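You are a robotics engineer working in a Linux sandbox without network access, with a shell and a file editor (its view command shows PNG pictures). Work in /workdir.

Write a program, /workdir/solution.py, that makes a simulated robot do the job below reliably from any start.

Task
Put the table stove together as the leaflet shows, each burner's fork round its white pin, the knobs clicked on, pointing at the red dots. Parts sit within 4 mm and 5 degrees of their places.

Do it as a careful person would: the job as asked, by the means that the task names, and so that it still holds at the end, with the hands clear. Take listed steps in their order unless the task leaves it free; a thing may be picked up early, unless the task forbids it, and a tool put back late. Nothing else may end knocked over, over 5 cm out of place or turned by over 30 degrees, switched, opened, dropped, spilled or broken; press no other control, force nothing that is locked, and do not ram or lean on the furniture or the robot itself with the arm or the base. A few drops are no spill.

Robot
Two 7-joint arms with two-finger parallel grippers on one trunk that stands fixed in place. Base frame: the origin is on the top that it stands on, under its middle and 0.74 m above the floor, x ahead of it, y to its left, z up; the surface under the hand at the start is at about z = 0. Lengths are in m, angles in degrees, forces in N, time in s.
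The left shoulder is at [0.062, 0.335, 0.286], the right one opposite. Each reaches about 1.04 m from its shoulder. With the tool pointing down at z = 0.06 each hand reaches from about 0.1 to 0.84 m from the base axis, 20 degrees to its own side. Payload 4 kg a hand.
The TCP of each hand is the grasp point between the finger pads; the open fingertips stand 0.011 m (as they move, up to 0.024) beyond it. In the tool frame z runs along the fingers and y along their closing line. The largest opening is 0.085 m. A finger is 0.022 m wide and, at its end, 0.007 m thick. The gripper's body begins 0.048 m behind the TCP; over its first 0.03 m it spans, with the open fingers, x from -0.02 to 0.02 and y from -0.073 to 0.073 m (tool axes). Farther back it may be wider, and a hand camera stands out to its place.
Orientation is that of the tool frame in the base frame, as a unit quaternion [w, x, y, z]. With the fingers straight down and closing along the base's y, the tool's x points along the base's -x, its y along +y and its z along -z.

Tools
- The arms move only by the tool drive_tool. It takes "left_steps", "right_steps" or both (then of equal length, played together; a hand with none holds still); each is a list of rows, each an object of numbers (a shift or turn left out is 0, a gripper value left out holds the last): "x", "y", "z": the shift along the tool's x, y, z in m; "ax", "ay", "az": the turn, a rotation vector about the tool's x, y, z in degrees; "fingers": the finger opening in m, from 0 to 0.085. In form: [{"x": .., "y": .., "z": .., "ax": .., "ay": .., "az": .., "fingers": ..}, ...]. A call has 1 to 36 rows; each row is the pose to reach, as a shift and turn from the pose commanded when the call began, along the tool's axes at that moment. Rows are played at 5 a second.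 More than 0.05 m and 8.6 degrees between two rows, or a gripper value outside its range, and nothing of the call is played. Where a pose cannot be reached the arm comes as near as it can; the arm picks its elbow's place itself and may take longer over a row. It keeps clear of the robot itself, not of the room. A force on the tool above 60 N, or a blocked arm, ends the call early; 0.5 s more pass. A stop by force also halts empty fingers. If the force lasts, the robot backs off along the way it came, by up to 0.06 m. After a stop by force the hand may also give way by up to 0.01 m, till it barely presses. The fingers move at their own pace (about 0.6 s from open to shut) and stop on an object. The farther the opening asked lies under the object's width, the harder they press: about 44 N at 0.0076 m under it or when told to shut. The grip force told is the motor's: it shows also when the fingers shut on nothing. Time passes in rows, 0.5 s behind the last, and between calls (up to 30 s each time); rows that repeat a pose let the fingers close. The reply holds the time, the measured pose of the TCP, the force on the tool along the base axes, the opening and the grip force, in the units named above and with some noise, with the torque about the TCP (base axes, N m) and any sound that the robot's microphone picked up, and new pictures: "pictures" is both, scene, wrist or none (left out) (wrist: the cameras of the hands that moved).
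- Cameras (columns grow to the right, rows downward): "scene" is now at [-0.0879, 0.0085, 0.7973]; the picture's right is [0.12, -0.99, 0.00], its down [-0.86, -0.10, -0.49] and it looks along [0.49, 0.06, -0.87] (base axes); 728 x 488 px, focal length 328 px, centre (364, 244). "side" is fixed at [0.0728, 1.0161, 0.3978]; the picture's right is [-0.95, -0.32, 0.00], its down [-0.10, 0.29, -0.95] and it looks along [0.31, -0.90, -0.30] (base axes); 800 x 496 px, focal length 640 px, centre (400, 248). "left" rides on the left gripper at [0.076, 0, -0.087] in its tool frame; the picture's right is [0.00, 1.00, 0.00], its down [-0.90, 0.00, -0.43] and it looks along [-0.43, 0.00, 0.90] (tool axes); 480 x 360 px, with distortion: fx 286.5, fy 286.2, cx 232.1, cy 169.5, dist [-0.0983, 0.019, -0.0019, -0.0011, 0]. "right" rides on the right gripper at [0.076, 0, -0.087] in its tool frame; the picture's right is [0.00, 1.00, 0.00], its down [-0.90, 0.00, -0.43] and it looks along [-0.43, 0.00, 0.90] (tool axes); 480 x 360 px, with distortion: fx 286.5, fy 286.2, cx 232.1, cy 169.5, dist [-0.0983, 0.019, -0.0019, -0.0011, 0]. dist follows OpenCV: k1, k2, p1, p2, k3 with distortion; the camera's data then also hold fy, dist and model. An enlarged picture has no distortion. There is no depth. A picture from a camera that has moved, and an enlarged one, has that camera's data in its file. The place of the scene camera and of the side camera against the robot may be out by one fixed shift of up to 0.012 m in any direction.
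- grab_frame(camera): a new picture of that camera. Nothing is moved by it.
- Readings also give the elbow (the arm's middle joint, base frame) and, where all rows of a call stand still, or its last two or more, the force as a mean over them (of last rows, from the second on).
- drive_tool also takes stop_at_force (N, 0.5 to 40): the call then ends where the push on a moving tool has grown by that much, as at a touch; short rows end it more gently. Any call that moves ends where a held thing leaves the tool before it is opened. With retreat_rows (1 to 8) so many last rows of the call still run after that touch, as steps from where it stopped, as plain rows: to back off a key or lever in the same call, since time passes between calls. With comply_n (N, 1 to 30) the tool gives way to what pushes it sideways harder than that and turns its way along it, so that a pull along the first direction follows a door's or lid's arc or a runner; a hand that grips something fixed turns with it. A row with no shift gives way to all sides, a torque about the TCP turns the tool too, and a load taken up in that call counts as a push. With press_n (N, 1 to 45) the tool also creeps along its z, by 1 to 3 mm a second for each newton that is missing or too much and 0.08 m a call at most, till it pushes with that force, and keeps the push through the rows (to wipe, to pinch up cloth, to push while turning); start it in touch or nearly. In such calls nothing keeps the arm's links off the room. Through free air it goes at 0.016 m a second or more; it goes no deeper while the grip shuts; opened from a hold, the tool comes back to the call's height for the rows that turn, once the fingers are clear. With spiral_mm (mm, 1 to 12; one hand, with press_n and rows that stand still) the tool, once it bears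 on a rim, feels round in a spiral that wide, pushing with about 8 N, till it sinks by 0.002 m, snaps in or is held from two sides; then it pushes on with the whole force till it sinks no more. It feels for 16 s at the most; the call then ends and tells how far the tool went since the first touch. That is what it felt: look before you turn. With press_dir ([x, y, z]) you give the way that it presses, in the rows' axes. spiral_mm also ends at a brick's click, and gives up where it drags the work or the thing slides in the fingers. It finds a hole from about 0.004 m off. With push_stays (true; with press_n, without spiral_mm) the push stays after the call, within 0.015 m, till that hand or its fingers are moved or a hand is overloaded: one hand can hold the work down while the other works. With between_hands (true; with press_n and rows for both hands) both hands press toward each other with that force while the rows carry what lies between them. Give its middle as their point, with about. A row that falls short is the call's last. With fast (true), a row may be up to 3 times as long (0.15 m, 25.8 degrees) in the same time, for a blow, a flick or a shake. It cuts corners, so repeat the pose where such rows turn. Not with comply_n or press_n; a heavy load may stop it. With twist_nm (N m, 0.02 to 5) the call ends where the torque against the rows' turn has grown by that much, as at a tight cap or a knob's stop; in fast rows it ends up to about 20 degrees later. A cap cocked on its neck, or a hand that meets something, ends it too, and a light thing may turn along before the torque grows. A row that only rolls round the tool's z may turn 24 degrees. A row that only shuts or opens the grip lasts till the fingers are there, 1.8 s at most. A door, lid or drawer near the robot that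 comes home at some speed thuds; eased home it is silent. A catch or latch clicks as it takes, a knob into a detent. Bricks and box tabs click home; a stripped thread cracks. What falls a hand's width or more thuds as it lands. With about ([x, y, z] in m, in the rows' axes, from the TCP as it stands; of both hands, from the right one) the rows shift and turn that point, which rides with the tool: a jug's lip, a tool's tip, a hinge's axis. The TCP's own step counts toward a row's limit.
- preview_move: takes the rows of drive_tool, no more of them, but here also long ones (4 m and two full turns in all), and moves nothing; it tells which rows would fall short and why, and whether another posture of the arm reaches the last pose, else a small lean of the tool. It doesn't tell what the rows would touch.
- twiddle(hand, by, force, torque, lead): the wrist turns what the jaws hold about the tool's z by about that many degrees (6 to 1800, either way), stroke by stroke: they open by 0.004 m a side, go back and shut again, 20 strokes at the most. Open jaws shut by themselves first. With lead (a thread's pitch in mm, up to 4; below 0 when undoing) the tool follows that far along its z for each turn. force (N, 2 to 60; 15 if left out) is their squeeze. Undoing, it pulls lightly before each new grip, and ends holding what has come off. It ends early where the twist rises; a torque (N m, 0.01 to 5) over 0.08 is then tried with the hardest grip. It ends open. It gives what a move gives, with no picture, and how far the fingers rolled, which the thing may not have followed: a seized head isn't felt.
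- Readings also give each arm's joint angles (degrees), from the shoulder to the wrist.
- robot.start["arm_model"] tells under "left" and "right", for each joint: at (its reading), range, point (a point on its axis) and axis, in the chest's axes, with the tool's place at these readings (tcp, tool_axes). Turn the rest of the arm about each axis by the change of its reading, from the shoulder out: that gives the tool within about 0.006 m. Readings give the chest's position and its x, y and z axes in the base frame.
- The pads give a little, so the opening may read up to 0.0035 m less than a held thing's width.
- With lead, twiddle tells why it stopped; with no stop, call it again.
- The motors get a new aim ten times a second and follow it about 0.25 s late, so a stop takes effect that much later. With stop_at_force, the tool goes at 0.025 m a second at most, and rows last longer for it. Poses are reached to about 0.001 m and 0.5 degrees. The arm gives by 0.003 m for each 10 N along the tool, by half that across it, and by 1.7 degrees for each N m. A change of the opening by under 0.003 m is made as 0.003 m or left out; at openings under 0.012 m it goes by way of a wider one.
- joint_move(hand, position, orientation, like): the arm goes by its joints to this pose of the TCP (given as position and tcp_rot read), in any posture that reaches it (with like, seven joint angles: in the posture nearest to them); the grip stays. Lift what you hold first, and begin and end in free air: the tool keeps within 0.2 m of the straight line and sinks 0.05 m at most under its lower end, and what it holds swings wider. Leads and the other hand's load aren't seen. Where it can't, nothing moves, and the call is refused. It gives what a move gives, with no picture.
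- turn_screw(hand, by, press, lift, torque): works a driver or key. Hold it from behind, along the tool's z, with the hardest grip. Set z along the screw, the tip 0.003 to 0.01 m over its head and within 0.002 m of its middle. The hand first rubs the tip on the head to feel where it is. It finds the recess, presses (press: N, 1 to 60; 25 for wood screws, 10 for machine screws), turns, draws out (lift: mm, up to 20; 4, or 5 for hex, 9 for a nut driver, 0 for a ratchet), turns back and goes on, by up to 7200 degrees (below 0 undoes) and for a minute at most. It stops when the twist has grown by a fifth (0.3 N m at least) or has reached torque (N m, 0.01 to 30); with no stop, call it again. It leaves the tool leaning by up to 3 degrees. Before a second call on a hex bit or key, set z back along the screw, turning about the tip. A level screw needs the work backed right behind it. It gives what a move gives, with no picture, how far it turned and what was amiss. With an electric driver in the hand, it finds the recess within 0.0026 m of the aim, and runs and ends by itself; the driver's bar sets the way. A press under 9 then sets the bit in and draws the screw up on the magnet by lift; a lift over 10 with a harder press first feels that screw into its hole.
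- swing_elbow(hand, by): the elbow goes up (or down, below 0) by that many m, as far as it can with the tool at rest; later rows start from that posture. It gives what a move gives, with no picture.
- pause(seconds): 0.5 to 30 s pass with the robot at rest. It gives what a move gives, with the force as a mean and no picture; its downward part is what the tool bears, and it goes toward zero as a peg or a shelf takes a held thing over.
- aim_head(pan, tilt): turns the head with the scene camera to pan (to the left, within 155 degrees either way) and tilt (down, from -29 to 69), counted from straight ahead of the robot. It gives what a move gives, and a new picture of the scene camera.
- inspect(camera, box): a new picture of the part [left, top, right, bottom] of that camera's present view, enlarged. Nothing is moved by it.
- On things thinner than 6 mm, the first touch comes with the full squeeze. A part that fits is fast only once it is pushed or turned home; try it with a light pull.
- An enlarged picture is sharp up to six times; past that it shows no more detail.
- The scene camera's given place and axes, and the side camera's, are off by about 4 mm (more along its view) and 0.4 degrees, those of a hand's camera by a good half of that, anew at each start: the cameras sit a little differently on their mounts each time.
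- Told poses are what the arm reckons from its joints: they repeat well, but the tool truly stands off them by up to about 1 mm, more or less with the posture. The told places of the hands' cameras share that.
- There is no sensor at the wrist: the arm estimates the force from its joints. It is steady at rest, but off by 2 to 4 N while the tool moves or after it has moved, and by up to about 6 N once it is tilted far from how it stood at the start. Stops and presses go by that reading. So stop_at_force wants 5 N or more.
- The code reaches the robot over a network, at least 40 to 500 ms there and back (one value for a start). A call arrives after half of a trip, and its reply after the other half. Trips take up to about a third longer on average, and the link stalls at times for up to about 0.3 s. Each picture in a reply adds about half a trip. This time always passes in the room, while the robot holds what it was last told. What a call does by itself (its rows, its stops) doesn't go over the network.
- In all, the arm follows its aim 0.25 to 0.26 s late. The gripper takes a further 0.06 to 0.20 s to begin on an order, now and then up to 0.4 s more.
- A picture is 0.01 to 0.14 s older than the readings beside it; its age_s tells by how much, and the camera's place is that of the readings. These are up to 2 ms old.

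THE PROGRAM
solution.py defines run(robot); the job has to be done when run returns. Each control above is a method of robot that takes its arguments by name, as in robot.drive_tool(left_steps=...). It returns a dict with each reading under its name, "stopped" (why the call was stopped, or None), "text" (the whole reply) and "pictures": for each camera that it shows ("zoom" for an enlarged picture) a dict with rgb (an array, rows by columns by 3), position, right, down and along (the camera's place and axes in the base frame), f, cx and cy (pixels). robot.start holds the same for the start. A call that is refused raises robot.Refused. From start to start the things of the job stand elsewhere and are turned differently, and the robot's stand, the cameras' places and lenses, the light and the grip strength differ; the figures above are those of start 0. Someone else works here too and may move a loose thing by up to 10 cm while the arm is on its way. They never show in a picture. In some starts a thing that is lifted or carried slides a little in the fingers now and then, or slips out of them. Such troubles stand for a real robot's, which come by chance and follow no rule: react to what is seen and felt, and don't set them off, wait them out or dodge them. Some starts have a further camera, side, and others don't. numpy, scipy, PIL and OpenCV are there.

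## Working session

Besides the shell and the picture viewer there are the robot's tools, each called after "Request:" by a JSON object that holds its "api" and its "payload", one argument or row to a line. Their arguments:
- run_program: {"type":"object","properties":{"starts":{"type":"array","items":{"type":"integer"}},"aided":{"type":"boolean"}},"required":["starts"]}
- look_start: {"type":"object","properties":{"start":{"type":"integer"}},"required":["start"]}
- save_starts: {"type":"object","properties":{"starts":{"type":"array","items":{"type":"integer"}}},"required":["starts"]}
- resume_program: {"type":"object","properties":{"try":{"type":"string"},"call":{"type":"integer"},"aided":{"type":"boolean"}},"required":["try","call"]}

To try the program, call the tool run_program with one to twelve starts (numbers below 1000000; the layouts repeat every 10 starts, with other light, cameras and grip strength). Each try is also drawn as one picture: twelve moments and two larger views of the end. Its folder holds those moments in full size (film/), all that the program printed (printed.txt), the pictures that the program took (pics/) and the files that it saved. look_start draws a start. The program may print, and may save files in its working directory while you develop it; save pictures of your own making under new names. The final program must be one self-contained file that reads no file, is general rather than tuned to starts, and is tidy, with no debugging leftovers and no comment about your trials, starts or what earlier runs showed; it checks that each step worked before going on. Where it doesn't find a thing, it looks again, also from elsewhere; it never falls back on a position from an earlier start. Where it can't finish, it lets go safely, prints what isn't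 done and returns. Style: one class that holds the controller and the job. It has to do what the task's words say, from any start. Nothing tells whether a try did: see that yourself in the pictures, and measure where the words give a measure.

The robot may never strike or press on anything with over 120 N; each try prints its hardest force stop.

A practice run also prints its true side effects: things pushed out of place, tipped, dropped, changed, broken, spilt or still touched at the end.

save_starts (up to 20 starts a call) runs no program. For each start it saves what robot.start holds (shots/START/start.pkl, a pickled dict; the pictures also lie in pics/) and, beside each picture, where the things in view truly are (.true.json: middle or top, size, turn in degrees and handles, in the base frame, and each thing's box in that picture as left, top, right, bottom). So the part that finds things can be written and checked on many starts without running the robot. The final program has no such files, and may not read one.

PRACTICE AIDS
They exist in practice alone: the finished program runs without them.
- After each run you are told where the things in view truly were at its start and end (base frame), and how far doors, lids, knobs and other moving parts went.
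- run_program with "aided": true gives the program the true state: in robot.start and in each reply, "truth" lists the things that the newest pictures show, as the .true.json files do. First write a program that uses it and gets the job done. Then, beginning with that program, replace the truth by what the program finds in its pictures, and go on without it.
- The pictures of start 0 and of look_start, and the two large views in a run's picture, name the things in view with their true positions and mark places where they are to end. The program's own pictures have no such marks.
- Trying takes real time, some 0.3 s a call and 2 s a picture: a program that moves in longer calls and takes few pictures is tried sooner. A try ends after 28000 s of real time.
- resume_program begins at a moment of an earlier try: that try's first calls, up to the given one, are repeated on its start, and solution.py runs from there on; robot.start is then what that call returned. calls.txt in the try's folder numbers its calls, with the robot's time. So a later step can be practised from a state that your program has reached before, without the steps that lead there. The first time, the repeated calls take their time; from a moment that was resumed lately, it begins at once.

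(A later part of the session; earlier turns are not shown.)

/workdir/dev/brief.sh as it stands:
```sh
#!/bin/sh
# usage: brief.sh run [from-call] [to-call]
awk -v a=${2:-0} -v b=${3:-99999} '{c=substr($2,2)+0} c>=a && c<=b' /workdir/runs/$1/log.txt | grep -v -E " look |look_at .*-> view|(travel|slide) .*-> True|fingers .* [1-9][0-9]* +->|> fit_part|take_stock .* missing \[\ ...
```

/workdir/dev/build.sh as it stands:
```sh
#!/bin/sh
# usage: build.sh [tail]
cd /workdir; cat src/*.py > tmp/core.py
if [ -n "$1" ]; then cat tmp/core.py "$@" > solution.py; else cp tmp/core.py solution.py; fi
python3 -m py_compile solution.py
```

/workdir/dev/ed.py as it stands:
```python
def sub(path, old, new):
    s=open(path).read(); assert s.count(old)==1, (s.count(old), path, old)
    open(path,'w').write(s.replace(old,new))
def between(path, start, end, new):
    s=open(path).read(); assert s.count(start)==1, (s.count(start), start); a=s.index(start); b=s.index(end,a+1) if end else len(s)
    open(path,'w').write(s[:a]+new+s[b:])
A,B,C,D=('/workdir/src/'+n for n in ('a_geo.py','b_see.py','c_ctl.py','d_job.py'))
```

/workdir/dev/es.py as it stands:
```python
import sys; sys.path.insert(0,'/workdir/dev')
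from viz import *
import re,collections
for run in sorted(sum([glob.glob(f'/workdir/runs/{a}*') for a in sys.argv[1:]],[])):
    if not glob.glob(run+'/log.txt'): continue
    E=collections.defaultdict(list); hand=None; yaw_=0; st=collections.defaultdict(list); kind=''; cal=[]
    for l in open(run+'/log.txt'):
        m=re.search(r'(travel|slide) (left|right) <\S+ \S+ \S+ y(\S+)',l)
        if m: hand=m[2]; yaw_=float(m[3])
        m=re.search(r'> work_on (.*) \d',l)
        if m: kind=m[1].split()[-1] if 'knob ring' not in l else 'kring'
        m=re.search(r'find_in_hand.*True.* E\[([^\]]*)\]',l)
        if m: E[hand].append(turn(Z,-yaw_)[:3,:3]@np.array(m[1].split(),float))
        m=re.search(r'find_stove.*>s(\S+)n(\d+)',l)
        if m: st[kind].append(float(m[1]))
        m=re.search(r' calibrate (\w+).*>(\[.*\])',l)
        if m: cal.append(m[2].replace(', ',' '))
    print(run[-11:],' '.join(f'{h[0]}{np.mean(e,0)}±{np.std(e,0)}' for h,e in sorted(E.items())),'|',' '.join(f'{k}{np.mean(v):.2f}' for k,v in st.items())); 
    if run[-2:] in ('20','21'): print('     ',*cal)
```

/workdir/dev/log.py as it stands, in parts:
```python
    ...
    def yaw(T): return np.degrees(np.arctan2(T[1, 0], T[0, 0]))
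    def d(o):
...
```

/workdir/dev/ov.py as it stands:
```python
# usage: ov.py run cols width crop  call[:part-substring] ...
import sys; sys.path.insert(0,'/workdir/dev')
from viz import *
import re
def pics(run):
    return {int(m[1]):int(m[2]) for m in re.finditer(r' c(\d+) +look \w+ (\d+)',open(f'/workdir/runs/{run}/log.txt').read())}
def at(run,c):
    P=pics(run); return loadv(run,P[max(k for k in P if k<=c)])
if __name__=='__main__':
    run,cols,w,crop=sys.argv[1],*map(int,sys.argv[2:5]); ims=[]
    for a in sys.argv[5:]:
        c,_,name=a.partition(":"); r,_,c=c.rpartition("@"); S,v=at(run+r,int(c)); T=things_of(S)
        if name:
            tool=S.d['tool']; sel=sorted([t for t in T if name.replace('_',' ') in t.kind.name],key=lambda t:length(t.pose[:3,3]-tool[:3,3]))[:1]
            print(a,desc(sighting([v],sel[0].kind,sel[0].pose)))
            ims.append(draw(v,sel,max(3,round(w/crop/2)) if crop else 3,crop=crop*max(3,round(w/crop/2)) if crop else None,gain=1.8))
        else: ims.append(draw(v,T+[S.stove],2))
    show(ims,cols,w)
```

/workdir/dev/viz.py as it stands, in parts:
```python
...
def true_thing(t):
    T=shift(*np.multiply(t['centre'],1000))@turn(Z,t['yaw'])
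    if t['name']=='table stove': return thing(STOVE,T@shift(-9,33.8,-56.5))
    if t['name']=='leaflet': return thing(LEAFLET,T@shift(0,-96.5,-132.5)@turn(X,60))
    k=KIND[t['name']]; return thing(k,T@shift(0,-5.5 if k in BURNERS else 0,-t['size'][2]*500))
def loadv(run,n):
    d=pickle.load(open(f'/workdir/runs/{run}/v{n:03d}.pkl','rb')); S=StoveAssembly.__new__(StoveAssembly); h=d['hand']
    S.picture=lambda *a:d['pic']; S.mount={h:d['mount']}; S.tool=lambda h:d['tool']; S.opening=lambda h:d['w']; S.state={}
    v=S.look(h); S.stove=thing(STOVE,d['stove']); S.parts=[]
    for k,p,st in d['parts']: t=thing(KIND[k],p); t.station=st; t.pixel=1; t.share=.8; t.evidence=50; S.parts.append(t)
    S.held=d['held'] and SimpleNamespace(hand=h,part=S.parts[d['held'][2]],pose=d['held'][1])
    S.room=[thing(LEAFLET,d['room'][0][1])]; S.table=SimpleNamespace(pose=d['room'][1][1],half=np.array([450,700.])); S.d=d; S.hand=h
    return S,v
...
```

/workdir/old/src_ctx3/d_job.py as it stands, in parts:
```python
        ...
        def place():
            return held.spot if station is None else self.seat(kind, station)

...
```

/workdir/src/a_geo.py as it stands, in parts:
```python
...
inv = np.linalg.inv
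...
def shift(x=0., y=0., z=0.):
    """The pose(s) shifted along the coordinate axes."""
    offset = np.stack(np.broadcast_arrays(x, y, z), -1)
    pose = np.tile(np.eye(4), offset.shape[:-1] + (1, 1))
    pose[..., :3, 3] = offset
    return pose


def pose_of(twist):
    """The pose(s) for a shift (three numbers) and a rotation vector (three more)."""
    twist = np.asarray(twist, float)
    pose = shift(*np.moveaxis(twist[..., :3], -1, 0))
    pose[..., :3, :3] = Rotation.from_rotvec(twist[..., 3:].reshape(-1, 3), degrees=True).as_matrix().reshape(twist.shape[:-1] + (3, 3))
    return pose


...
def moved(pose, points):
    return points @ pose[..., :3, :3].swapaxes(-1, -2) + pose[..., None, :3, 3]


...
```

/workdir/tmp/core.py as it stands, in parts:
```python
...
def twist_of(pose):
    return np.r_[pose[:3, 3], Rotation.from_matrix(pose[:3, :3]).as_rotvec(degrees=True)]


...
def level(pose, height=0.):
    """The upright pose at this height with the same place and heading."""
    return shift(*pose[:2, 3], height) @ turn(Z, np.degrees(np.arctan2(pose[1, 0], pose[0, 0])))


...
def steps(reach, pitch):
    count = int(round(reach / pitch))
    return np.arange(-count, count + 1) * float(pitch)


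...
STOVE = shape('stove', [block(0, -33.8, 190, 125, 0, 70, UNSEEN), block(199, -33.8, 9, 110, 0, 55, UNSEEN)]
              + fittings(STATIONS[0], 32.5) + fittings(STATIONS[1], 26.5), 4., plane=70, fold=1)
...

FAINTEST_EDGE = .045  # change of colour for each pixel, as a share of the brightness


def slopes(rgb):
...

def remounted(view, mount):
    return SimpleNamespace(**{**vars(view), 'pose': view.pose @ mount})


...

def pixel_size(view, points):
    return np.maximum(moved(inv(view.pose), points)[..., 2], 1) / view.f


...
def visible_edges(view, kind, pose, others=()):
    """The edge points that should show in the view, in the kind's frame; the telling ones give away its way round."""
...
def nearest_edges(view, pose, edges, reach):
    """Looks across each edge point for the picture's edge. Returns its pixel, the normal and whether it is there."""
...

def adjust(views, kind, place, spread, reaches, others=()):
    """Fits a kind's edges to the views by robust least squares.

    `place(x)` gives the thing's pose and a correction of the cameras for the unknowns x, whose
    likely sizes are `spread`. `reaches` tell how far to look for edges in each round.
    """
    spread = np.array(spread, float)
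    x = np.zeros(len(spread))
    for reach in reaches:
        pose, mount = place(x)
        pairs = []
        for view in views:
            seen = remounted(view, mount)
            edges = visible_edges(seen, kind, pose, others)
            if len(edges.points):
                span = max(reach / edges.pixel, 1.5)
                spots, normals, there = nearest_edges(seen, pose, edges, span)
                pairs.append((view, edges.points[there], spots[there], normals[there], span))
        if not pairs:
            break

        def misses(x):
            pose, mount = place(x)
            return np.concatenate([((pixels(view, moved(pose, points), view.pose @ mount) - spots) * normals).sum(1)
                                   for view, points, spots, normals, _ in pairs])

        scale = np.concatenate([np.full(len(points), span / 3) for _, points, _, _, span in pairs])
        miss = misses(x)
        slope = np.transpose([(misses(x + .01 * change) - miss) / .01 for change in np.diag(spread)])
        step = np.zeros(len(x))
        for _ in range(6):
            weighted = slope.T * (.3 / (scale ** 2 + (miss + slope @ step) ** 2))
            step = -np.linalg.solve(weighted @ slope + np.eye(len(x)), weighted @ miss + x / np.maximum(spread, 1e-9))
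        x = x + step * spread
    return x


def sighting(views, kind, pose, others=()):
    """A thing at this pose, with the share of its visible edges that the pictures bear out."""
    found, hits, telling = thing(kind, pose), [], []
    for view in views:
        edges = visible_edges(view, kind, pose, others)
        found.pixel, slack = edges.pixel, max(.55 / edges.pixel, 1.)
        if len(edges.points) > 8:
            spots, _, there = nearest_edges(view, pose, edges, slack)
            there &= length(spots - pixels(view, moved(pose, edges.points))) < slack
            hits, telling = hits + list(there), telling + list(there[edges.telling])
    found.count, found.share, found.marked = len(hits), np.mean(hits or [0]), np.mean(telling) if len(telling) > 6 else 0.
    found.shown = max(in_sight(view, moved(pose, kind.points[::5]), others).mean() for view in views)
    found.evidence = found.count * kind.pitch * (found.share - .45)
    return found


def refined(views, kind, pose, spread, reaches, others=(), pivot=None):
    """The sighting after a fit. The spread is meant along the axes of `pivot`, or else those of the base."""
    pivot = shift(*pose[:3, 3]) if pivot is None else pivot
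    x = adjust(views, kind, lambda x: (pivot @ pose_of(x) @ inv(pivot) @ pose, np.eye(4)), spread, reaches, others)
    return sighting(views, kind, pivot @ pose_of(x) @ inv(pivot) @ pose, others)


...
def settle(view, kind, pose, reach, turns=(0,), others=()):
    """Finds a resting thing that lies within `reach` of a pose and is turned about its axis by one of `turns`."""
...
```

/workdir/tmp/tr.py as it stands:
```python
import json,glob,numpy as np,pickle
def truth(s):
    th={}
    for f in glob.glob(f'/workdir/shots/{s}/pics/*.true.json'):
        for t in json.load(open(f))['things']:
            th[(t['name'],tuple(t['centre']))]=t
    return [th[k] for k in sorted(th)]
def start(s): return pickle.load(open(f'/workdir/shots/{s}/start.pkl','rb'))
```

```bash
cd /workdir; python3 dev/es.py 015 017; cat dev/viz.py; cat dev/drop.py; cat tmp/t4.py | head -40
```

```text
015_start20  | pan0.75
      [0.07 -1.84 -0.57 0.03 0.05 -0.18] [-0.14 0.47 -1.9 -0.07 -0.04 0.05]
015_start21  | pan0.72 burner0.77 ring0.80 cap0.76 support0.70 kring0.71 knob0.84
      [0.3 -0.48 3.39 0.27 0.11 -0.13] [-0.54 -1.54 1.26 -0.41 0.05 -0.02]
015_start22  | 
015_start23  | pan0.74 burner0.71 ring0.73 cap0.68 support0.76 kring0.85 knob0.86
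015_start24  | pan0.74 burner0.61 ring0.64 cap0.69 support0.76 kring0.83 knob0.93
015_start25  | pan0.67 burner0.74 ring0.67 cap0.69 support0.73 kring0.71 knob0.85
017_start20 l[-0.7  0.4  1.8]±[0.2 0.4 0.5] r[-1.   0.5  0.9]±[0.5 0.3 0.4] | pan0.72
      [0.4 -0.89 -0.31 0.2 -0.09 0.05] [-1.28 0.59 -1.76 -0.08 0.18 -0.18]
017_start21 l[-0.1  0.9 -0.3]±[0.6 0.4 0.8] r[-0.3 -0.2  0.3]±[0.6 0.5 0.6] | pan0.80 burner0.79 ring0.71 cap0.75 support0.73 kring0.66 knob0.75
      [-2.05 -1.15 3.46 0.17 0.5 0.21] [-1.11 -1.62 0.71 -0.46 0.18 -0.0]
017_start22  | 
017_start36 l[ 0.8 -0.4  0.1]±[0.3 0.2 0.3] r[-0.5 -0.5  0.4]±[0.9 0.4 1. ] | pan0.65 burner0.68 ring0.76 cap0.68 support0.67 kring0.94
017_start40 l[-0.3 -0.3  0.4]±[0.7 0.6 0.6] r[-1.1  0.8 -0.3]±[0.9 0.4 1. ] | pan0.69 burner0.68 ring0.79 cap0.70 support0.67 kring0.89 knob0.45
017_start44 l[-0.3  0.2  0.2]±[0.6 0.6 0.5] r[ 0.2 -0.2  0.1]±[0.6 0.4 0.7] | pan0.71 burner0.78 ring0.68 cap0.70 support0.74 kring0.80 knob0.82
import sys,pickle,time,glob,json; sys.path[:0]=['/workdir/tmp','/workdir/dev']
from core import *
import mont
np.set_printoptions(precision=1,suppress=True,linewidth=170)
def yaw(T): return np.degrees(np.arctan2(T[1,0],T[0,0]))
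def desc(f): return None if f is None else f"{f.kind.name} {f.pose[:3,3].round(1)} y{yaw(f.pose):.1f} t{tilt_of(f.pose):.1f} sh{getattr(f,'share',0):.2f} mk{getattr(f,'marked',0):.2f} vis{getattr(f,'shown',0):.2f} ev{getattr(f,'evidence',0):.0f}"
def draw(view,things,k=2,others=(),crop=None,gain=1.3):
    im=(255*(view.rgb[:,:,::-1]/255.)**(1/gain)); im[view.free==0]=im[view.free==0]*.6+np.array([0,0,70]); im=cv2.resize(im.astype(np.uint8),None,fx=k,fy=k,interpolation=cv2.INTER_CUBIC)
    for t in things:
        if t is None: continue
        e=visible_edges(view,t.kind,t.pose,others)
        if not len(e.points): continue
        u=pixels(view,moved(t.pose,e.points)); sl=max(.55/e.pixel,1); s,_,th=nearest_edges(view,t.pose,e,sl); ok=th&(length(s-u)<sl)
        for p,o in zip((u+.5)*k-.5,ok): cv2.circle(im,(int(round(p[0])),int(round(p[1]))),int(k>=3),(255,0,255) if o else (0,255,255),-1)
    if crop is not None:
        c=(pixels(view,things[0].pose[None,:3,3])[0]*k).astype(int); im=np.pad(im,((crop,crop),(crop,crop),(0,0))); c=np.clip(c,0,np.array(im.shape[1::-1])-2*crop); im=im[c[1]:c[1]+2*crop,c[0]:c[0]+2*crop]
    return im
def show(ims,cols,w): mont.mont(ims,cols,'/workdir/tmp/a.png',w)
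KIND={k.name:k for k in PARTS}
def true_thing(t):
    T=shift(*np.multiply(t['centre'],1000))@turn(Z,t['yaw'])
    if t['name']=='table stove': return thing(STOVE,T@shift(-9,33.8,-56.5))
    if t['name']=='leaflet': return thing(LEAFLET,T@shift(0,-96.5,-132.5)@turn(X,60))
    k=KIND[t['name']]; return thing(k,T@shift(0,-5.5 if k in BURNERS else 0,-t['size'][2]*500))
def loadv(run,n):
    d=pickle.load(open(f'/workdir/runs/{run}/v{n:03d}.pkl','rb')); S=StoveAssembly.__new__(StoveAssembly); h=d['hand']
    S.picture=lambda *a:d['pic']; S.mount={h:d['mount']}; S.tool=lambda h:d['tool']; S.opening=lambda h:d['w']; S.state={}
    v=S.look(h); S.stove=thing(STOVE,d['stove']); S.parts=[]
    for k,p,st in d['parts']: t=thing(KIND[k],p); t.station=st; t.pixel=1; t.share=.8; t.evidence=50; S.parts.append(t)
    S.held=d['held'] and SimpleNamespace(hand=h,part=S.parts[d['held'][2]],pose=d['held'][1])
    S.room=[thing(LEAFLET,d['room'][0][1])]; S.table=SimpleNamespace(pose=d['room'][1][1],half=np.array([450,700.])); S.d=d; S.hand=h
    return S,v
def things_of(S): return [thing(p.kind,S.d['tool']@S.held.pose) if S.held and p is S.held.part else p for p in S.parts]


def experiment(C, N, say):
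    """dev only: drops every small part once and pictures it"""
    import pickle
    def run(s):
        rng = np.random.default_rng(int(abs(s.state['left_position'][0] * 1e5 + s.robot.start['pictures']['left']['rgb'].sum()) % 99991))
        s.survey()
        for hand in HANDS: s.calibrate(hand)
        s.search(PARTS)
        s.lose = lambda part, near, fallen: s.parts.remove(part)
        todo = list(LEAFLET_ORDER); fit = int(rng.choice([0, 2, 2, 4]))
        for kind, st in todo[:fit]:
            for _ in range(3):
                if not s.fitted(kind, st): s.work_on(kind, st)
        todo = todo[fit:]; rng.shuffle(todo); done = []; k = 0
        for kind, st in todo:
            parts = [p for p in s.loose(kind) if p not in done]
            if not parts or (kind.radius > 60 and rng.random() < .5): continue
            part = parts[0]; done.append(part)
            try:
                if not s.pick(part, None): continue
                hand = s.held.hand; T = s.tool(hand)
                on_stove = rng.random() < .45
                for _ in range(30):
                    if on_stove:
                        P = moved(s.stove.pose, np.array([[rng.uniform(-170, 170), rng.uniform(-140, 80), rng.uniform(165, 220) + kind.tip]]))[0]
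                    else: P = T[:3, 3] + (rng.uniform(-80, 80), rng.uniform(-80, 80), rng.uniform(20, 90))
                    G = turn(Z, rng.uniform(0, 360)) @ FINGERS_DOWN @ turn(Y, rng.uniform(-25, 60) * (kind.radius < 60)) @ turn(X, rng.uniform(-20, 20)); G[:3, 3] = P
                    if strain(joints_for(hand, G)) < 1 and s.travel(hand, G): break
                a = rng.uniform(0, 2 * np.pi); v = s.aim[hand][:3, :3].T @ np.array([np.cos(a), np.sin(a), 0]) * rng.uniform(0, .03)
                s.call('drive_tool', **{hand + '_steps': [dict(x=v[0] * i, y=v[1] * i, z=v[2] * i, fingers=.085) for i in (1, 2)]})
            except InterruptedError: say('real slip'); hand = s.held.hand
            P = s.tool(hand)[:3, 3] * (1, 1, 0); s.aim[hand] = s.tool(hand); s.held = None; s.parts.remove(part); s.call('pause', seconds=2)
            P[2] = 80 * (distance(STOVE.prisms, moved(inv(s.stove.pose), P[None]))[0] < 0)
            first = N['pic'] + 1; seen = []
            for roll in (-115, 0, 115):
                if s.look_at(hand, P[None], roll, 290, 2) is not None: seen += [t for t in N['truth'] or [] if t['name'] == kind.name]
            t = min(seen, key=lambda t: length(1000 * np.array(t['centre']) - P), default=None)
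            say('DROP', kind.name, P.round(), 'pics', first, N['pic'], t and (np.round(1000 * np.array(t['centre']) - P * (1, 1, 0)), t['yaw'], t['tilt']))
            pickle.dump(dict(kind=kind.name, near=P, pics=range(first, N['pic'] + 1), truth=t), open(f'drop{k:02d}.pkl', 'wb')); k += 1
            if t:
                ghost = thing(shape('ghost', [disc(kind.radius * 1.1, -5, kind.high[2] / 2 + 8, UNSEEN)], 99.), shift(*1000 * np.array(t['centre']))); s.room.append(ghost)
            s.missing = lambda: []
        for hand in HANDS: s.park(hand)
    C.run = run
import sys; sys.path.insert(0,'/workdir/dev')
from viz import *
from tr import *
def world(s):
    st=start(s); S=StoveAssembly(SimpleNamespace(start=st)); tt=[true_thing(t) for t in truth(s)]
    for t in tt: t.pose[2,3]=0
    S.table=find_table([view_of(st['pictures']['scene'],np.eye(4))]); deep,wide=S.table.half
    walls = [block(deep + 490, 0, 500, 2000, 0, 2000)] + [block(0, side * (wide + 595), 2000, 500, 0, 2000) for side in (1, -1) if side * S.table.pose[1, 3] + wide > 620]
    S.stove=[t for t in tt if t.kind is STOVE][0]; S.parts=[t for t in tt if t.kind in PARTS]
    S.room=[t for t in tt if t.kind is LEAFLET]+[thing(shape('walls', walls, 999.), S.table.pose),thing(shape('table', [block(0, 0, deep, wide, -50, 0)], 999.), S.table.pose)]
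    for h in HANDS: setq(S,h,PARKED[h])
    return S
def setq(S,h,q):
    T=links(h,q)[2]; S.state[h+'_joint angles']=q*JOINT_SIGNS[h]; S.state[h+'_position']=T[:3,3]/1000; S.state[h+'_tcp_rot']=np.roll(Rotation.from_matrix(T[:3,:3]).as_quat(),1)
def lean(g): return np.degrees(np.arcsin(g[2,0]))
if __name__=='__main__':
  for s in range(10):
    S=world(s); out=[]; t0=time.time()
    for kind,stn in LEAFLET_ORDER:
        o=kind.name[0]+kind.name[-3:]+':'
        for k in range(3):
            p,x=min(((S.plan(x,stn),x) for x in S.parts if x.kind is kind and x.station is None),key=lambda p:p[0].cost); p.part=x
            o+=f'{p.hand[0]}{lean(p.grip):.0f}({p.cost:.1f})'
            if p.spot is None or not np.isfinite(p.cost): p.part.pose=S.seat(kind,stn); p.part.station=stn; break
            p.part.pose=p.spot; o+='>'
        out.append(o)
    print(s,round(time.time()-t0),' '.join(out))
```

```bash
cd /workdir; cp -r src old/src_ctx5; cat > tmp/e1.py <<'EOF'
import sys; sys.path.insert(0,'dev')
from ed import *
between(B,'def adjust(','def sighting(','''def adjust(views, kind, place, spread, reaches, others=()):
    """Fits a kind's edges to the views by robust least squares.

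    `place(x)` gives the thing's pose and a correction of the camera's mount for the unknowns x, whose
    likely sizes are `spread`. `reaches` tell how far to look for edges in each round. Of several views
    each may also shift a little by itself. Returns the pose, the mount and the views as corrected.
    """
    count = len(spread)
    spread = np.r_[spread, np.full(3 * len(views), ARM_PLAY * (len(views) > 1))]
    changes = np.diag(spread)[spread > 0]

    def state(x):
        pose, mount = place(x[:count])
        return pose, mount, [seen_from(view, view.pose @ mount @ play)
                             for view, play in zip(views, shift(*x[count:].reshape(-1, 3).T))]

    def misses(x, matches):
        pose, _, corrected = state(x)
        return np.concatenate([((pixels(corrected[i], moved(pose, points)) - spots) * normals).sum(1)
                               for i, points, spots, normals, _ in matches])

    weights = np.zeros(len(changes))
    for reach in reaches:
        x, matches = weights @ changes, []
        pose, _, corrected = state(x)
        for i, view in enumerate(corrected):
            edges = visible_edges(view, kind, pose, others)
            if len(edges.points):
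                span = max(reach / edges.pixel, 1.5)
                spots, normals, there = nearest_edges(view, pose, edges, span)
                matches.append((i, edges.points[there], spots[there], normals[there], span))
        if not matches:
            break
        scale = np.concatenate([np.full(len(points), span / 3) for _, points, _, _, span in matches])
        miss = misses(x, matches)
        slope = np.transpose([(misses(x + .01 * change, matches) - miss) / .01 for change in changes])
        step = np.zeros(len(weights))
        for _ in range(6):
            weighted = slope.T * (.3 / (scale ** 2 + (miss + slope @ step) ** 2))
            step = -np.linalg.solve(weighted @ slope + np.eye(len(step)), weighted @ miss + weights)
        weights += step
    return state(weights @ changes)


''')
between(B,'def remounted(','def pixel_size(','''def seen_from(view, pose):
    return SimpleNamespace(**{**vars(view), 'pose': pose})


def pixels(view, points):
    local = moved(inv(view.pose), points)
    return local[..., :2] / np.maximum(local[..., 2:], 1) * view.f + view.centre


''')
sub(B,'''    x = adjust(views, kind, lambda x: (pivot @ pose_of(x) @ inv(pivot) @ pose, np.eye(4)), spread, reaches, others)
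    return sighting(views, kind, pivot @ pose_of(x) @ inv(pivot) @ pose, others)
''','''    fitted, _, views = adjust(views, kind, lambda x: (pivot @ pose_of(x) @ inv(pivot) @ pose, np.eye(4)), spread, reaches, others)
    return sighting(views, kind, fitted, others)
''')
sub(B,'''as a share of the brightness
''','''as a share of the brightness
ARM_PLAY = .5  # how far a hand may truly stand off its told place
''')
EOF
python3 tmp/e1.py; dev/build.sh dev/log.py; cat dev/lq.py; cat dev/ft.py; for r in 015_start20 017_start20 015_start21 017_start21 017_start40; do echo $r; grep -n -E "calibrate|look (left|right)" runs/$r/log.txt | head -14 | cut -c1-100; done
```

```text
import sys; sys.path.insert(0,'/workdir/dev')
from sg import *
import functools
@functools.cache
def aspects(name,count):
    kind=KIND[name]; rows=[]
    for eye in (turn(Z,np.arange(0,360,15))[None]@turn(Y,np.arange(0,181,12))[:,None])[...,:3,Z].reshape(-1,3):
        index=own_edges(kind,300*eye,True)[0]; index=index[kind.look[index]<WHITE]
        rows.append((index[np.linspace(0,len(index)-1,count).astype(int)],len(index)))
    return np.array([r[0] for r in rows]),np.array([r[1] for r in rows])
def score(views,kind,middle,poses,count,blur,px,O):
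    table,n=aspects(kind.name,count); total=0; pts=moved(inv(middle),kind.points)
    for view,p in zip(views,px):
        eye=unit(((view.pose[:3,3]-poses[:,:3,3])[:,None]@poses[:,:3,:3])[:,0])
        a=np.degrees(np.arccos(eye[:,2])/12).round().astype(int)*24+np.degrees(np.arctan2(eye[:,1],eye[:,0])/15).round().astype(int)%24
        field=cv2.GaussianBlur(view.field,(0,0),max(blur/p,.3))
        peak=1/np.hypot(1,blur/p*.85)
        if O['sat']: field=field/np.hypot(length(field),O['sat']*peak)[...,None]
        else: field=field/peak
        s=[]
        for i in range(0,len(poses),20000):
            e=SimpleNamespace(points=pts[table[a[i:i+20000]]],ways=kind.ways[table[a[i:i+20000]]])
            spots,ways=projected(view,poses[i:i+20000],e)
            s.append((((lookup(field,spots)*doubled(ways)).sum(-1)-O['c'])*lookup(view.free,spots)).mean(1))
        total=total+np.concatenate(s)*n[a]**O['pw']
    return total
def lp(views,kind,places,G,O):
    chance = np.random.default_rng(0)
    middle = shift(z=np.mean(kind.waist or kind.plane)); G=G@middle
    o=f'np{len(places)}'
    px=[np.median(pixel_size(v,places)) for v in views]
    places = places[chance.integers(len(places), size=min(60 * len(places), 400000))]
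    poses = shift(*places.T)
    poses[:, :3, :3] = Rotation.from_quat(chance.normal(size=(len(places), 4)) * ((1, 1, 1, 1) if kind.waist else (.2, .2, 1, 1))).as_matrix()
    for fineness, count, kept, brood in O['rounds']:
        blur = kind.radius / fineness
        scores = score(views,kind,middle,np.concatenate([poses,G[None]]),count,blur,px,O); gs=scores[-1]; scores=scores[:-1]
        poses = poses[np.argsort(-scores)]
        niches = np.c_[poses[:, :3, 3] / kind.radius * 2.5, poses[:, :3, Z] * 1.5].round()
        best = poses[np.sort(np.unique(niches, axis=0, return_index=True)[1])[:kept]]
        near=(length(best[:,:3,3]-G[:3,3])<kind.radius/4)&((best[:,:3,2]@G[:3,2])>.95)
        o+=f' | {near.argmax() if near.any() else "--"} {gs/scores.max():.2f}'
        twists = chance.normal(size=(brood, len(best), 6)) * np.repeat((.8 * blur, 70 / fineness), 3)
        twists[0] = 0
        changes = shift(*twists[..., :3].reshape(-1, 3).T)
        changes[:, :3, :3] = Rotation.from_rotvec(twists[..., 3:].reshape(-1, 3), degrees=True).as_matrix()
        poses = np.tile(best, (brood, 1, 1)) @ changes
    return o
R0=((7, 24, 3000, 30), (10, 36, 700, 70), (16, 50, 150, 150), (26, 80, 60, 200), (40, 120, 20, 1))
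if __name__=='__main__':
  Os=[dict(dict(sat=0,c=0,pw=1,rounds=R0),**eval(f'dict({s})')) for s in sys.argv[1].split(';')]
  for i in map(int,sys.argv[2:]):
    S,V,d,kind,P,others=scene(i); U=[unexplained(v,others) for v in V]; pl=resting_places(U,kind,P+(30,-20,0),110,others)
    for O in Os:
        t0=time.time(); print(i,kind.name[-8:],lp(U,kind,pl,GT[i],O),round(time.time()-t0),flush=True)
import sys; sys.path.insert(0,'/workdir/dev')
from dr import *
import core
def centre(f): return (f.pose@shift(0,5.5*(f.kind in BURNERS),f.kind.high[2]/2))[:3,3]
def scene(i):
    S,V,d=load(i); kind=KIND[d['kind']]; P=1000*np.array(d['truth']['centre'])
    others=[S.stove]+S.room+S.parts+[thing(TRUNK,np.eye(4))]+[thing(COLUMN,shift(*SHOULDER[h][:2,3])) for h in HANDS]
    return S,V,d,kind,P,others
GT={**pickle.load(open('/workdir/tmp/gt0.pkl','rb')),**pickle.load(open('/workdir/tmp/gt1.pkl','rb'))}
if __name__=='__main__':
  out=sys.argv[1]; R={}
  for i in map(int,sys.argv[2:]):
    if not DROPS[i][1]['truth']: continue
    S,V,d,kind,P,others=scene(i); t0=time.time()
    c=P*(1,1,1)+(30,-20,0)
    F=fallen_part(V,kind,c,110,others); F=F or []
    good=lambda f: length(centre(f)-P)<4 and abs(tilt_of(f.pose)-d['truth']['tilt'])<6
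    g=next((k for k,f in enumerate(F) if good(f)),None); b=next((f for f in F if not good(f)),None)
    fm=lambda f: f"e{length(centre(f)-P):.1f} t{tilt_of(f.pose):.0f} s{f.share:.2f} n{f.count*f.kind.pitch/f.kind.radius:.0f} c{sum(colour_fits(v,kind,f.pose) for v in V)}"
    print(i,kind.name[-9:],f'v{sum(in_sight(v,moved(GT.get(i,shift(*P)),kind.points[::7]),others).mean()>.5 for v in V)}','t',d['truth']['tilt'],'z',round(P[2]),'| rank',g,fm(F[g]) if g is not None else '','| bad',b and fm(b),f'{time.time()-t0:.0f}s',flush=True)
    R[i]=[(f.pose,f.share,f.evidence) for f in F]; pickle.dump(R,open(f'/workdir/tmp/{out}.pkl','wb'))
015_start20
4: 129 c6  look left 1
6: 133 c9  look left 2
8: 138 c11  look left 3
10: 143 c13  look left 4
11: 143 c13 calibrate left  -> None <316.1 33.3 0.0 y6.6 t0.0>[0.07, -1.84, -0.57, 0.03, 0.05, -0.18
12: 145 c14  look right 5
15: 151 c19  look right 6
17: 156 c21  look right 7
19: 160 c23  look right 8
20: 160 c23 calibrate right  -> None <316.3 32.3 -0.0 y6.3 t0.0>[-0.14, 0.47, -1.9, -0.07, -0.04, 0.
22: 181 c28  look right 9
25: 211 c33  look right 10
28: 243 c38  look right 11
31: 272 c43  look right 12
017_start20
4:  49 c6   look left 1
6:  51 c9   look left 2
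9:  54 c11   look left 3
12:  57 c13   look left 4
14:  57 c13 calibrate left  -> None <316.2 33.3 0.0 y6.2 t0.0>[0.4, -0.89, -0.31, 0.2, -0.09, 0.05]
15:  58 c14   look right 5
18:  63 c19   look right 6
21:  65 c21   look right 7
24:  69 c23   look right 8
26:  69 c23 calibrate right  -> None <316.4 32.3 -0.0 y6.6 t0.0>[-1.28, 0.59, -1.76, -0.08, 0.18, -0
28:  77 c28  look right 9
31: 101 c33  look right 10
34: 130 c38  look right 11
37: 139 c43  look right 12
015_start21
4: 131 c6  look left 1
6: 135 c9  look left 2
8: 140 c11  look left 3
10: 145 c13  look left 4
11: 145 c13 calibrate left  -> None <382.2 -254.3 0.0 y-87.4 t0.0>[0.3, -0.48, 3.39, 0.27, 0.11, -0.
12: 146 c14  look right 5
15: 154 c20  look right 6
17: 157 c22  look right 7
19: 162 c24  look right 8
20: 162 c24 calibrate right  -> None <380.9 -253.6 0.0 y-87.1 t0.0>[-0.54, -1.54, 1.26, -0.41, 0.05,
22: 185 c29  look right 9
25: 214 c34  look right 10
34: 243 c37   look right 11
39: 246 c39   look right 12
017_start21
4:  54 c6   look left 1
6:  57 c9   look left 2
9:  61 c11   look left 3
12:  63 c13   look left 4
14:  63 c13 calibrate left  -> None <382.2 -254.3 -0.0 y-87.6 t0.0>[-2.05, -1.15, 3.46, 0.17, 0.5, 0
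15:  64 c14   look right 5
18:  67 c18   look right 6
21:  70 c20   look right 7
24:  72 c22   look right 8
26:  72 c22 calibrate right  -> None <380.9 -253.7 0.0 y-87.0 t0.0>[-1.11, -1.62, 0.71, -0.46, 0.18,
28:  77 c27  look right 9
31: 101 c32  look right 10
34: 118 c37  look right 11
44: 141 c40    look right 12
017_start40
4:  56 c7   look left 1
6:  59 c10   look left 2
9:  61 c12   look left 3
12:  64 c14   look left 4
14:  65 c14 calibrate left  -> None <317.8 32.1 -0.0 y6.0 t0.0>[-0.82, 0.25, 1.65, -0.12, -0.22, 0.3
15:  65 c15   look right 5
18:  69 c20   look right 6
21:  72 c22   look right 7
24:  75 c24   look right 8
26:  75 c24 calibrate right  -> None <316.9 32.2 0.0 y6.8 t0.0>[-2.16, -0.25, -0.2, -0.06, 0.18, -0.
28:  80 c29  look right 9
31: 111 c34  look right 10
34: 140 c39  look right 11
37: 150 c44  look right 12
```

```bash
cd /workdir; cat > tmp/cal.py <<'EOF'
import sys; sys.path.insert(0,'/workdir/dev')
from ov import *
from tr import truth
import core
np.set_printoptions(precision=2)
def raw(run,n):
    S,v=loadv(run,n); return S,seen_from(v,v.pose@inv(S.d['mount']))
def cal(views,stove):
    poses=[]
    for view in views:
        found = settle(view, STOVE, stove, 20, steps(2, 1))
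        poses.append(refined([view], STOVE, found.pose, (4, 4, 4, .5, .5, 1), (4, 2, 1.2, 1)).pose)
    start = level(poses[0] @ pose_of(np.mean([twist_of(inv(poses[0]) @ pose) for pose in poses], 0)))
    st,m,V = adjust(views, STOVE, lambda x: (start @ pose_of(x[:6]), pose_of(x[6:])),(4, 4, .3, 0, 0, 1, 3, 3, 4, .3, .3, .3), (6, 4, 2, 1.2, 1))
    return st,m,sighting(V,STOVE,st).share,[ (inv(v.pose@m)@w.pose)[:3,3] for v,w in zip(views,V)]
for s in (20,21):
  T=[true_thing(t) for t in truth(s%10) if t['name']=='table stove'][0].pose; print('true',T[:3,3],yaw(T))
  for ns in ((2,3,4),(6,7,8)):
    L={r:[raw(f'{r}_start{s}',n) for n in ns] for r in ('015','017')}; st0=L['015'][0][0].stove.pose
    for name,VV in (('015',L['015']),('017',L['017']),('all',L['015']+L['017'])):
      for play in (1e-3,.5):
        core.ARM_PLAY=play
        st,m,sh,pl=cal([v for _,v in VV],st0); print(s,ns[0],name,play,st[:3,3],round(yaw(st),2),twist_of(m),f'{sh:.2f}',np.abs(pl).max(0))
EOF
OMP_NUM_THREADS=1 python3 tmp/cal.py
```

```text
true [316.52  31.67   0.5 ] 6.000000000000001
20 2 015 0.001 [316.13  33.3    0.01] 6.58 [ 0.06 -1.86 -0.58  0.02  0.05 -0.2 ] 0.89 [0. 0. 0.]
20 2 015 0.5 [316.19  33.28   0.01] 6.42 [ 0.13 -1.6  -0.44  0.06  0.02 -0.04] 0.90 [0.22 0.19 0.21]
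20 2 017 0.001 [316.18  33.28   0.  ] 6.23 [ 0.4  -0.89 -0.31  0.2  -0.09  0.05] 0.90 [0. 0. 0.]
20 2 017 0.5 [316.18  33.3    0.01] 6.31 [-0.01 -1.41 -0.1   0.1  -0.01  0.02] 0.90 [0.33 0.14 0.2 ]
20 2 all 0.001 [316.17  33.34   0.  ] 6.37 [ 0.34 -1.69 -0.35  0.05 -0.04 -0.04] 0.89 [0. 0. 0.]
20 2 all 0.5 [316.21  33.29   0.01] 6.35 [ 0.13 -1.55 -0.26  0.07 -0.01  0.01] 0.90 [0.33 0.19 0.29]
20 6 015 0.001 [316.3   32.28  -0.01] 6.3 [-0.1   0.49 -1.95 -0.07 -0.04  0.04] 0.92 [0. 0. 0.]
20 6 015 0.5 [316.3   32.33  -0.01] 6.34 [-0.07  0.54 -1.88 -0.06 -0.04 -0.  ] 0.93 [0.08 0.1  0.14]
20 6 017 0.001 [316.36  32.26  -0.01] 6.57 [-1.31  0.61 -1.75 -0.08  0.19 -0.19] 0.91 [0. 0. 0.]
20 6 017 0.5 [316.48  32.21  -0.01] 6.36 [-0.51  0.83 -1.69 -0.04  0.02 -0.03] 0.93 [0.3  0.24 0.24]
20 6 all 0.001 [316.29  32.2   -0.01] 6.42 [-0.46  0.42 -1.94 -0.1   0.03 -0.06] 0.91 [0. 0. 0.]
20 6 all 0.5 [316.39  32.24  -0.01] 6.41 [-0.43  0.72 -1.77 -0.05  0.02 -0.06] 0.93 [0.29 0.35 0.31]
true [ 380.28 -254.24    0.5 ] -87.0
21 2 015 0.001 [ 382.24 -254.35    0.01] -87.4 [ 0.28 -0.58  3.36  0.25  0.11 -0.1 ] 0.86 [0. 0. 0.]
21 2 015 0.5 [ 382.22 -254.46    0.02] -87.52 [ 0.05 -0.08  3.41  0.35  0.13  0.04] 0.88 [0.09 0.36 0.39]
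21 2 017 0.001 [ 382.2  -254.34   -0.04] -87.57 [-2.05 -1.15  3.46  0.17  0.5   0.21] 0.87 [0. 0. 0.]
21 2 017 0.5 [ 382.14 -254.44    0.  ] -87.66 [-1.84 -0.49  3.41  0.28  0.45  0.25] 0.88 [0.22 0.23 0.2 ]
21 2 all 0.001 [ 382.09 -254.33   -0.08] -87.31 [-1.03 -1.13  3.47  0.16  0.36 -0.09] 0.86 [0. 0. 0.]
21 2 all 0.5 [ 382.11 -254.49    0.  ] -87.55 [-1.15 -0.13  3.47  0.35  0.34  0.12] 0.87 [0.23 0.47 0.48]
21 6 015 0.001 [ 380.92 -253.6     0.01] -87.09 [-0.47 -1.56  1.25 -0.41  0.04  0.  ] 0.93 [0. 0. 0.]
21 6 015 0.5 [ 381.02 -253.64    0.01] -87.15 [-0.81 -0.74  1.31 -0.26  0.08  0.08] 0.95 [0.2  0.41 0.23]
21 6 017 0.001 [ 380.87 -253.68    0.01] -87.04 [-1.1  -1.62  0.71 -0.46  0.18 -0.  ] 0.86 [0. 0. 0.]
21 6 017 0.5 [ 380.87 -253.79    0.01] -87.15 [-0.42 -0.83  0.72 -0.31  0.06  0.02] 0.88 [0.39 0.36 0.13]
21 6 all 0.001 [ 380.85 -253.64    0.01] -87.01 [-1.06 -2.01  0.98 -0.51  0.16 -0.03] 0.89 [0. 0. 0.]
21 6 all 0.5 [ 380.9  -253.69    0.01] -87.1 [-0.82 -1.09  1.02 -0.34  0.11  0.02] 0.91 [0.39 0.49 0.3 ]
```

```bash
cd /workdir; grep -n "work_on gas knob" runs/017_start40/log.txt; dev/brief.sh 017_start40 | awk '/work_on gas knob 0/{f=1} f' | head -60
```

```text
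527: 469 c321 > work_on gas knob 0
547: 504 c332 work_on gas knob 0  -> None 
548: 504 c332 > work_on gas knob 0
600: 546 c361 work_on gas knob 0  -> None 
601: 546 c361 > work_on gas knob 1
637: 576 c382 work_on gas knob 1  -> None 
638: 576 c382 > work_on gas knob 1
693: 605 c413 work_on gas knob 1  -> None 
c321 > work_on gas knob 0
c321 plan gas knob 0 -> plan right c0.7 lean-0 w12 st0 spotNone 
c321 plan gas knob 0 -> plan left c6.1 lean-30 w12 stNone spot<247.5 325.0 0.0 y-30.0 t0.0> 
c321 > carry gas knob<390.5 -452.0 0.0 y49.4 t0.0>s0.91n90 0
c321 plan gas knob 0 -> plan right c0.7 lean-0 w12 st0 spotNone 
c326 measure gas -> False gas knob<390.5 -451.6 0.0 y50.5 t0.0>s0.49n94
c326 > lose gas knob<390.5 -452.0 0.0 y49.4 t0.0>s0.91n90 False
c328 fingers right 85.0 -> None w85.0
c332 search [gas knob] <390.5 -452.0 0.0 y49.4 t0.0> 5 -> True [pan support<226.1 22.4 70.0 y96.4 t0.0>s0.86n181,small burner<408.9 42.9 76.0 y6.4 t0.0>s0.81n145,drip pan<226.1 22.4 70.0 y-2
c332 lose gas knob<390.5 -452.0 0.0 y49.4 t0.0>s0.91n90 False -> None 
c332 pick gas knob 0 -> False 
c332 carry gas knob<390.5 -452.0 0.0 y49.4 t0.0>s0.91n90 0 -> None 
c332 work_on gas knob 0 -> None 
c332 > work_on gas knob 0
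c332 plan gas knob 0 -> plan left c6.4 lean-30 w12 stNone spot<247.5 325.0 0.0 y-30.0 t0.0> 
c332 plan gas knob 0 -> plan right c1.2 lean-0 w12 st0 spotNone 
c332 > carry gas knob<390.0 -451.3 0.0 y48.3 t0.0>s0.77n114 0
c332 plan gas knob 0 -> plan right c1.2 lean-0 w12 st0 spotNone 
c335 measure gas -> True gas knob<391.0 -454.0 0.0 y48.4 t0.0>s0.91n95
c335 plan gas knob 0 -> plan right c1.0 lean-0 w12 st0 spotNone 
c337 measure gas -> True gas knob<390.5 -454.3 0.0 y48.4 t0.0>s0.92n108
c340 fingers right 0 -> None w11.9
c341 find_in_hand -> True s0.89 change[ 0. -1.5 0.6][-0.4 1.5 -0.3] E[ 0.6 -2.4 -1. ]dy0 tt0/2 OFF
c342 pick gas knob 0 -> True 
c346 find_in_hand -> True s0.78 change[-0.5 0.5 1. ][ 0.2 -0.5 -0. ] E[-0.9 -2. -1. ]dy0 tt2/1 OFF
c346 find_stove -> None stove<317.1 32.2 0.0 y6.4 t0.0>s0.43n35
c348 find_in_hand -> True s0.71 change[ 0.6 0.1 -0.7][-0.3 0.4 -0.1] E[-0.6 -1.7 -1.3]dy1 tt1/0
c348 find_stove -> None stove<317.4 32.5 0.0 y6.4 t0.0>s0.37n30
c349 slide right <240.9 -99.0 111.6 y96.0 t1.6> {'stop_at_force': 7} -> False err[-0.8 0.1 17.2] 0.3 q[ 52 16 0 128 -1 38 -43] F[0.3, 0.9, 1.2] w11.9
c349 lower <240.9 -99.0 115.6 y96.0 t1.6> True -> False 
c352 find_in_hand -> True s0.82 change[-0.7 -0.1 0.9][ 0.4 -0.4 0.3] E[-0.7 -2. -1.6]dy0 tt2/1
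c352 find_stove -> None stove<317.2 32.3 0.0 y6.4 t0.0>s0.40n35
c354 find_in_hand -> True s0.68 change[ 0.3 0.3 -0.6][-0.3 0.2 -0. ] E[-0.7 -1.2 -1.1]dy0 tt1/0
c354 find_stove -> None stove<317.3 32.5 0.0 y6.4 t0.0>s0.39n31
c355 slide right <240.5 -98.6 111.9 y96.2 t1.4> {'stop_at_force': 7} -> False err[-1.2 -1.3 3.9] 0.2 q[ 52 17 1 129 -2 34 -42] F[-1.5, -1.3, 2.8] w11.9
c356 !! drive_tool ['heard: snap']
c356 slide right <240.5 -98.6 103.7 y96.2 t1.4> {'stop_at_force': 28} -> False err[-1.8 -1.9 10.7] 0.3 q[ 51 17 1 130 -2 34 -43] F[-5.0, -2.3, 4.7] w11.9
c357 lower <240.5 -98.6 115.9 y96.2 t1.4> True -> True 
c360 set_down stove<317.5 32.7 0.0 y6.4 t0.0>s0.95n220 array(1, 4, 4) -> True 
c361 sits_right gas knob<239.8 -99.8 80.0 y6.4 t0.0>s0.92n108 [view] -> True gas knob<238.0 -101.6 80.1 y6.4 t0.7>s0.72n98
c361 carry gas knob<239.8 -99.8 80.0 y6.4 t0.0>s0.92n108 0 -> None 
c361 work_on gas knob 0 -> None 
c361 > work_on gas knob 1
c361 plan gas knob 1 -> plan left c6.5 lean-30 w12 stNone spot<247.5 290.0 0.0 y-30.0 t0.0> 
c361 > carry gas knob<196.8 470.7 0.0 y-129.9 t0.0>s0.90n86 1
c361 plan gas knob 1 -> plan left c6.5 lean-30 w12 stNone spot<247.5 290.0 0.0 y-30.0 t0.0> 
c366 measure gas -> True gas knob<195.5 470.0 0.0 y-130.2 t0.0>s0.94n113
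c366 plan gas knob 1 -> plan left c6.0 lean-30 w12 stNone spot<247.5 290.0 0.0 y-30.0 t0.0> 
c368 measure gas -> True gas knob<195.3 469.8 0.0 y-130.2 t0.0>s0.86n119
c371 fingers left 0 -> None w11.9
c372 find_in_hand -> True s1.00 change[ 0.6 0.8 -1.1][-0.1 0.7 0.2] E[ 0.3 -1.2 -0.1]dy-0 tt0/1
c373 pick gas knob 1 -> True 
c376 find_in_hand -> True s0.96 change[-1.2 0.2 0.4][-0. 0.2 0.1] E[ 1. -0.5 0.4]dy-0 tt1/0
c378 find_in_hand -> True s1.00 change[-0. 0.3 0.9][0. 0.2 0. ] E[ 0.9 -1.2 -0.2]dy-1 tt1/0
c379 slide left <250.7 297.9 32.4 y60.3 t31.1> {'stop_at_force': 7} -> False err[-0.3 0.5 3.9] 0.4 q[ 24 39 -4 136 -31 34 -9] F[-3.1, 1.4, 3.0] w11.9
c379 lower <250.7 297.9 36.4 y60.3 t31.1> False -> True 
c382 set_down ns array(1, 4, 4) -> True 
c382 carry gas knob<247.5 290.0 0.0 y-30.0 t0.0>s0.86n119 1 -> None 
c382 work_on gas knob 1 -> None 
c382 > work_on gas knob 1
```

```bash
cd /workdir; python3 dev/ov.py 017_start40 2 800 0 346 348 354 326
```

```text
(no output)
```

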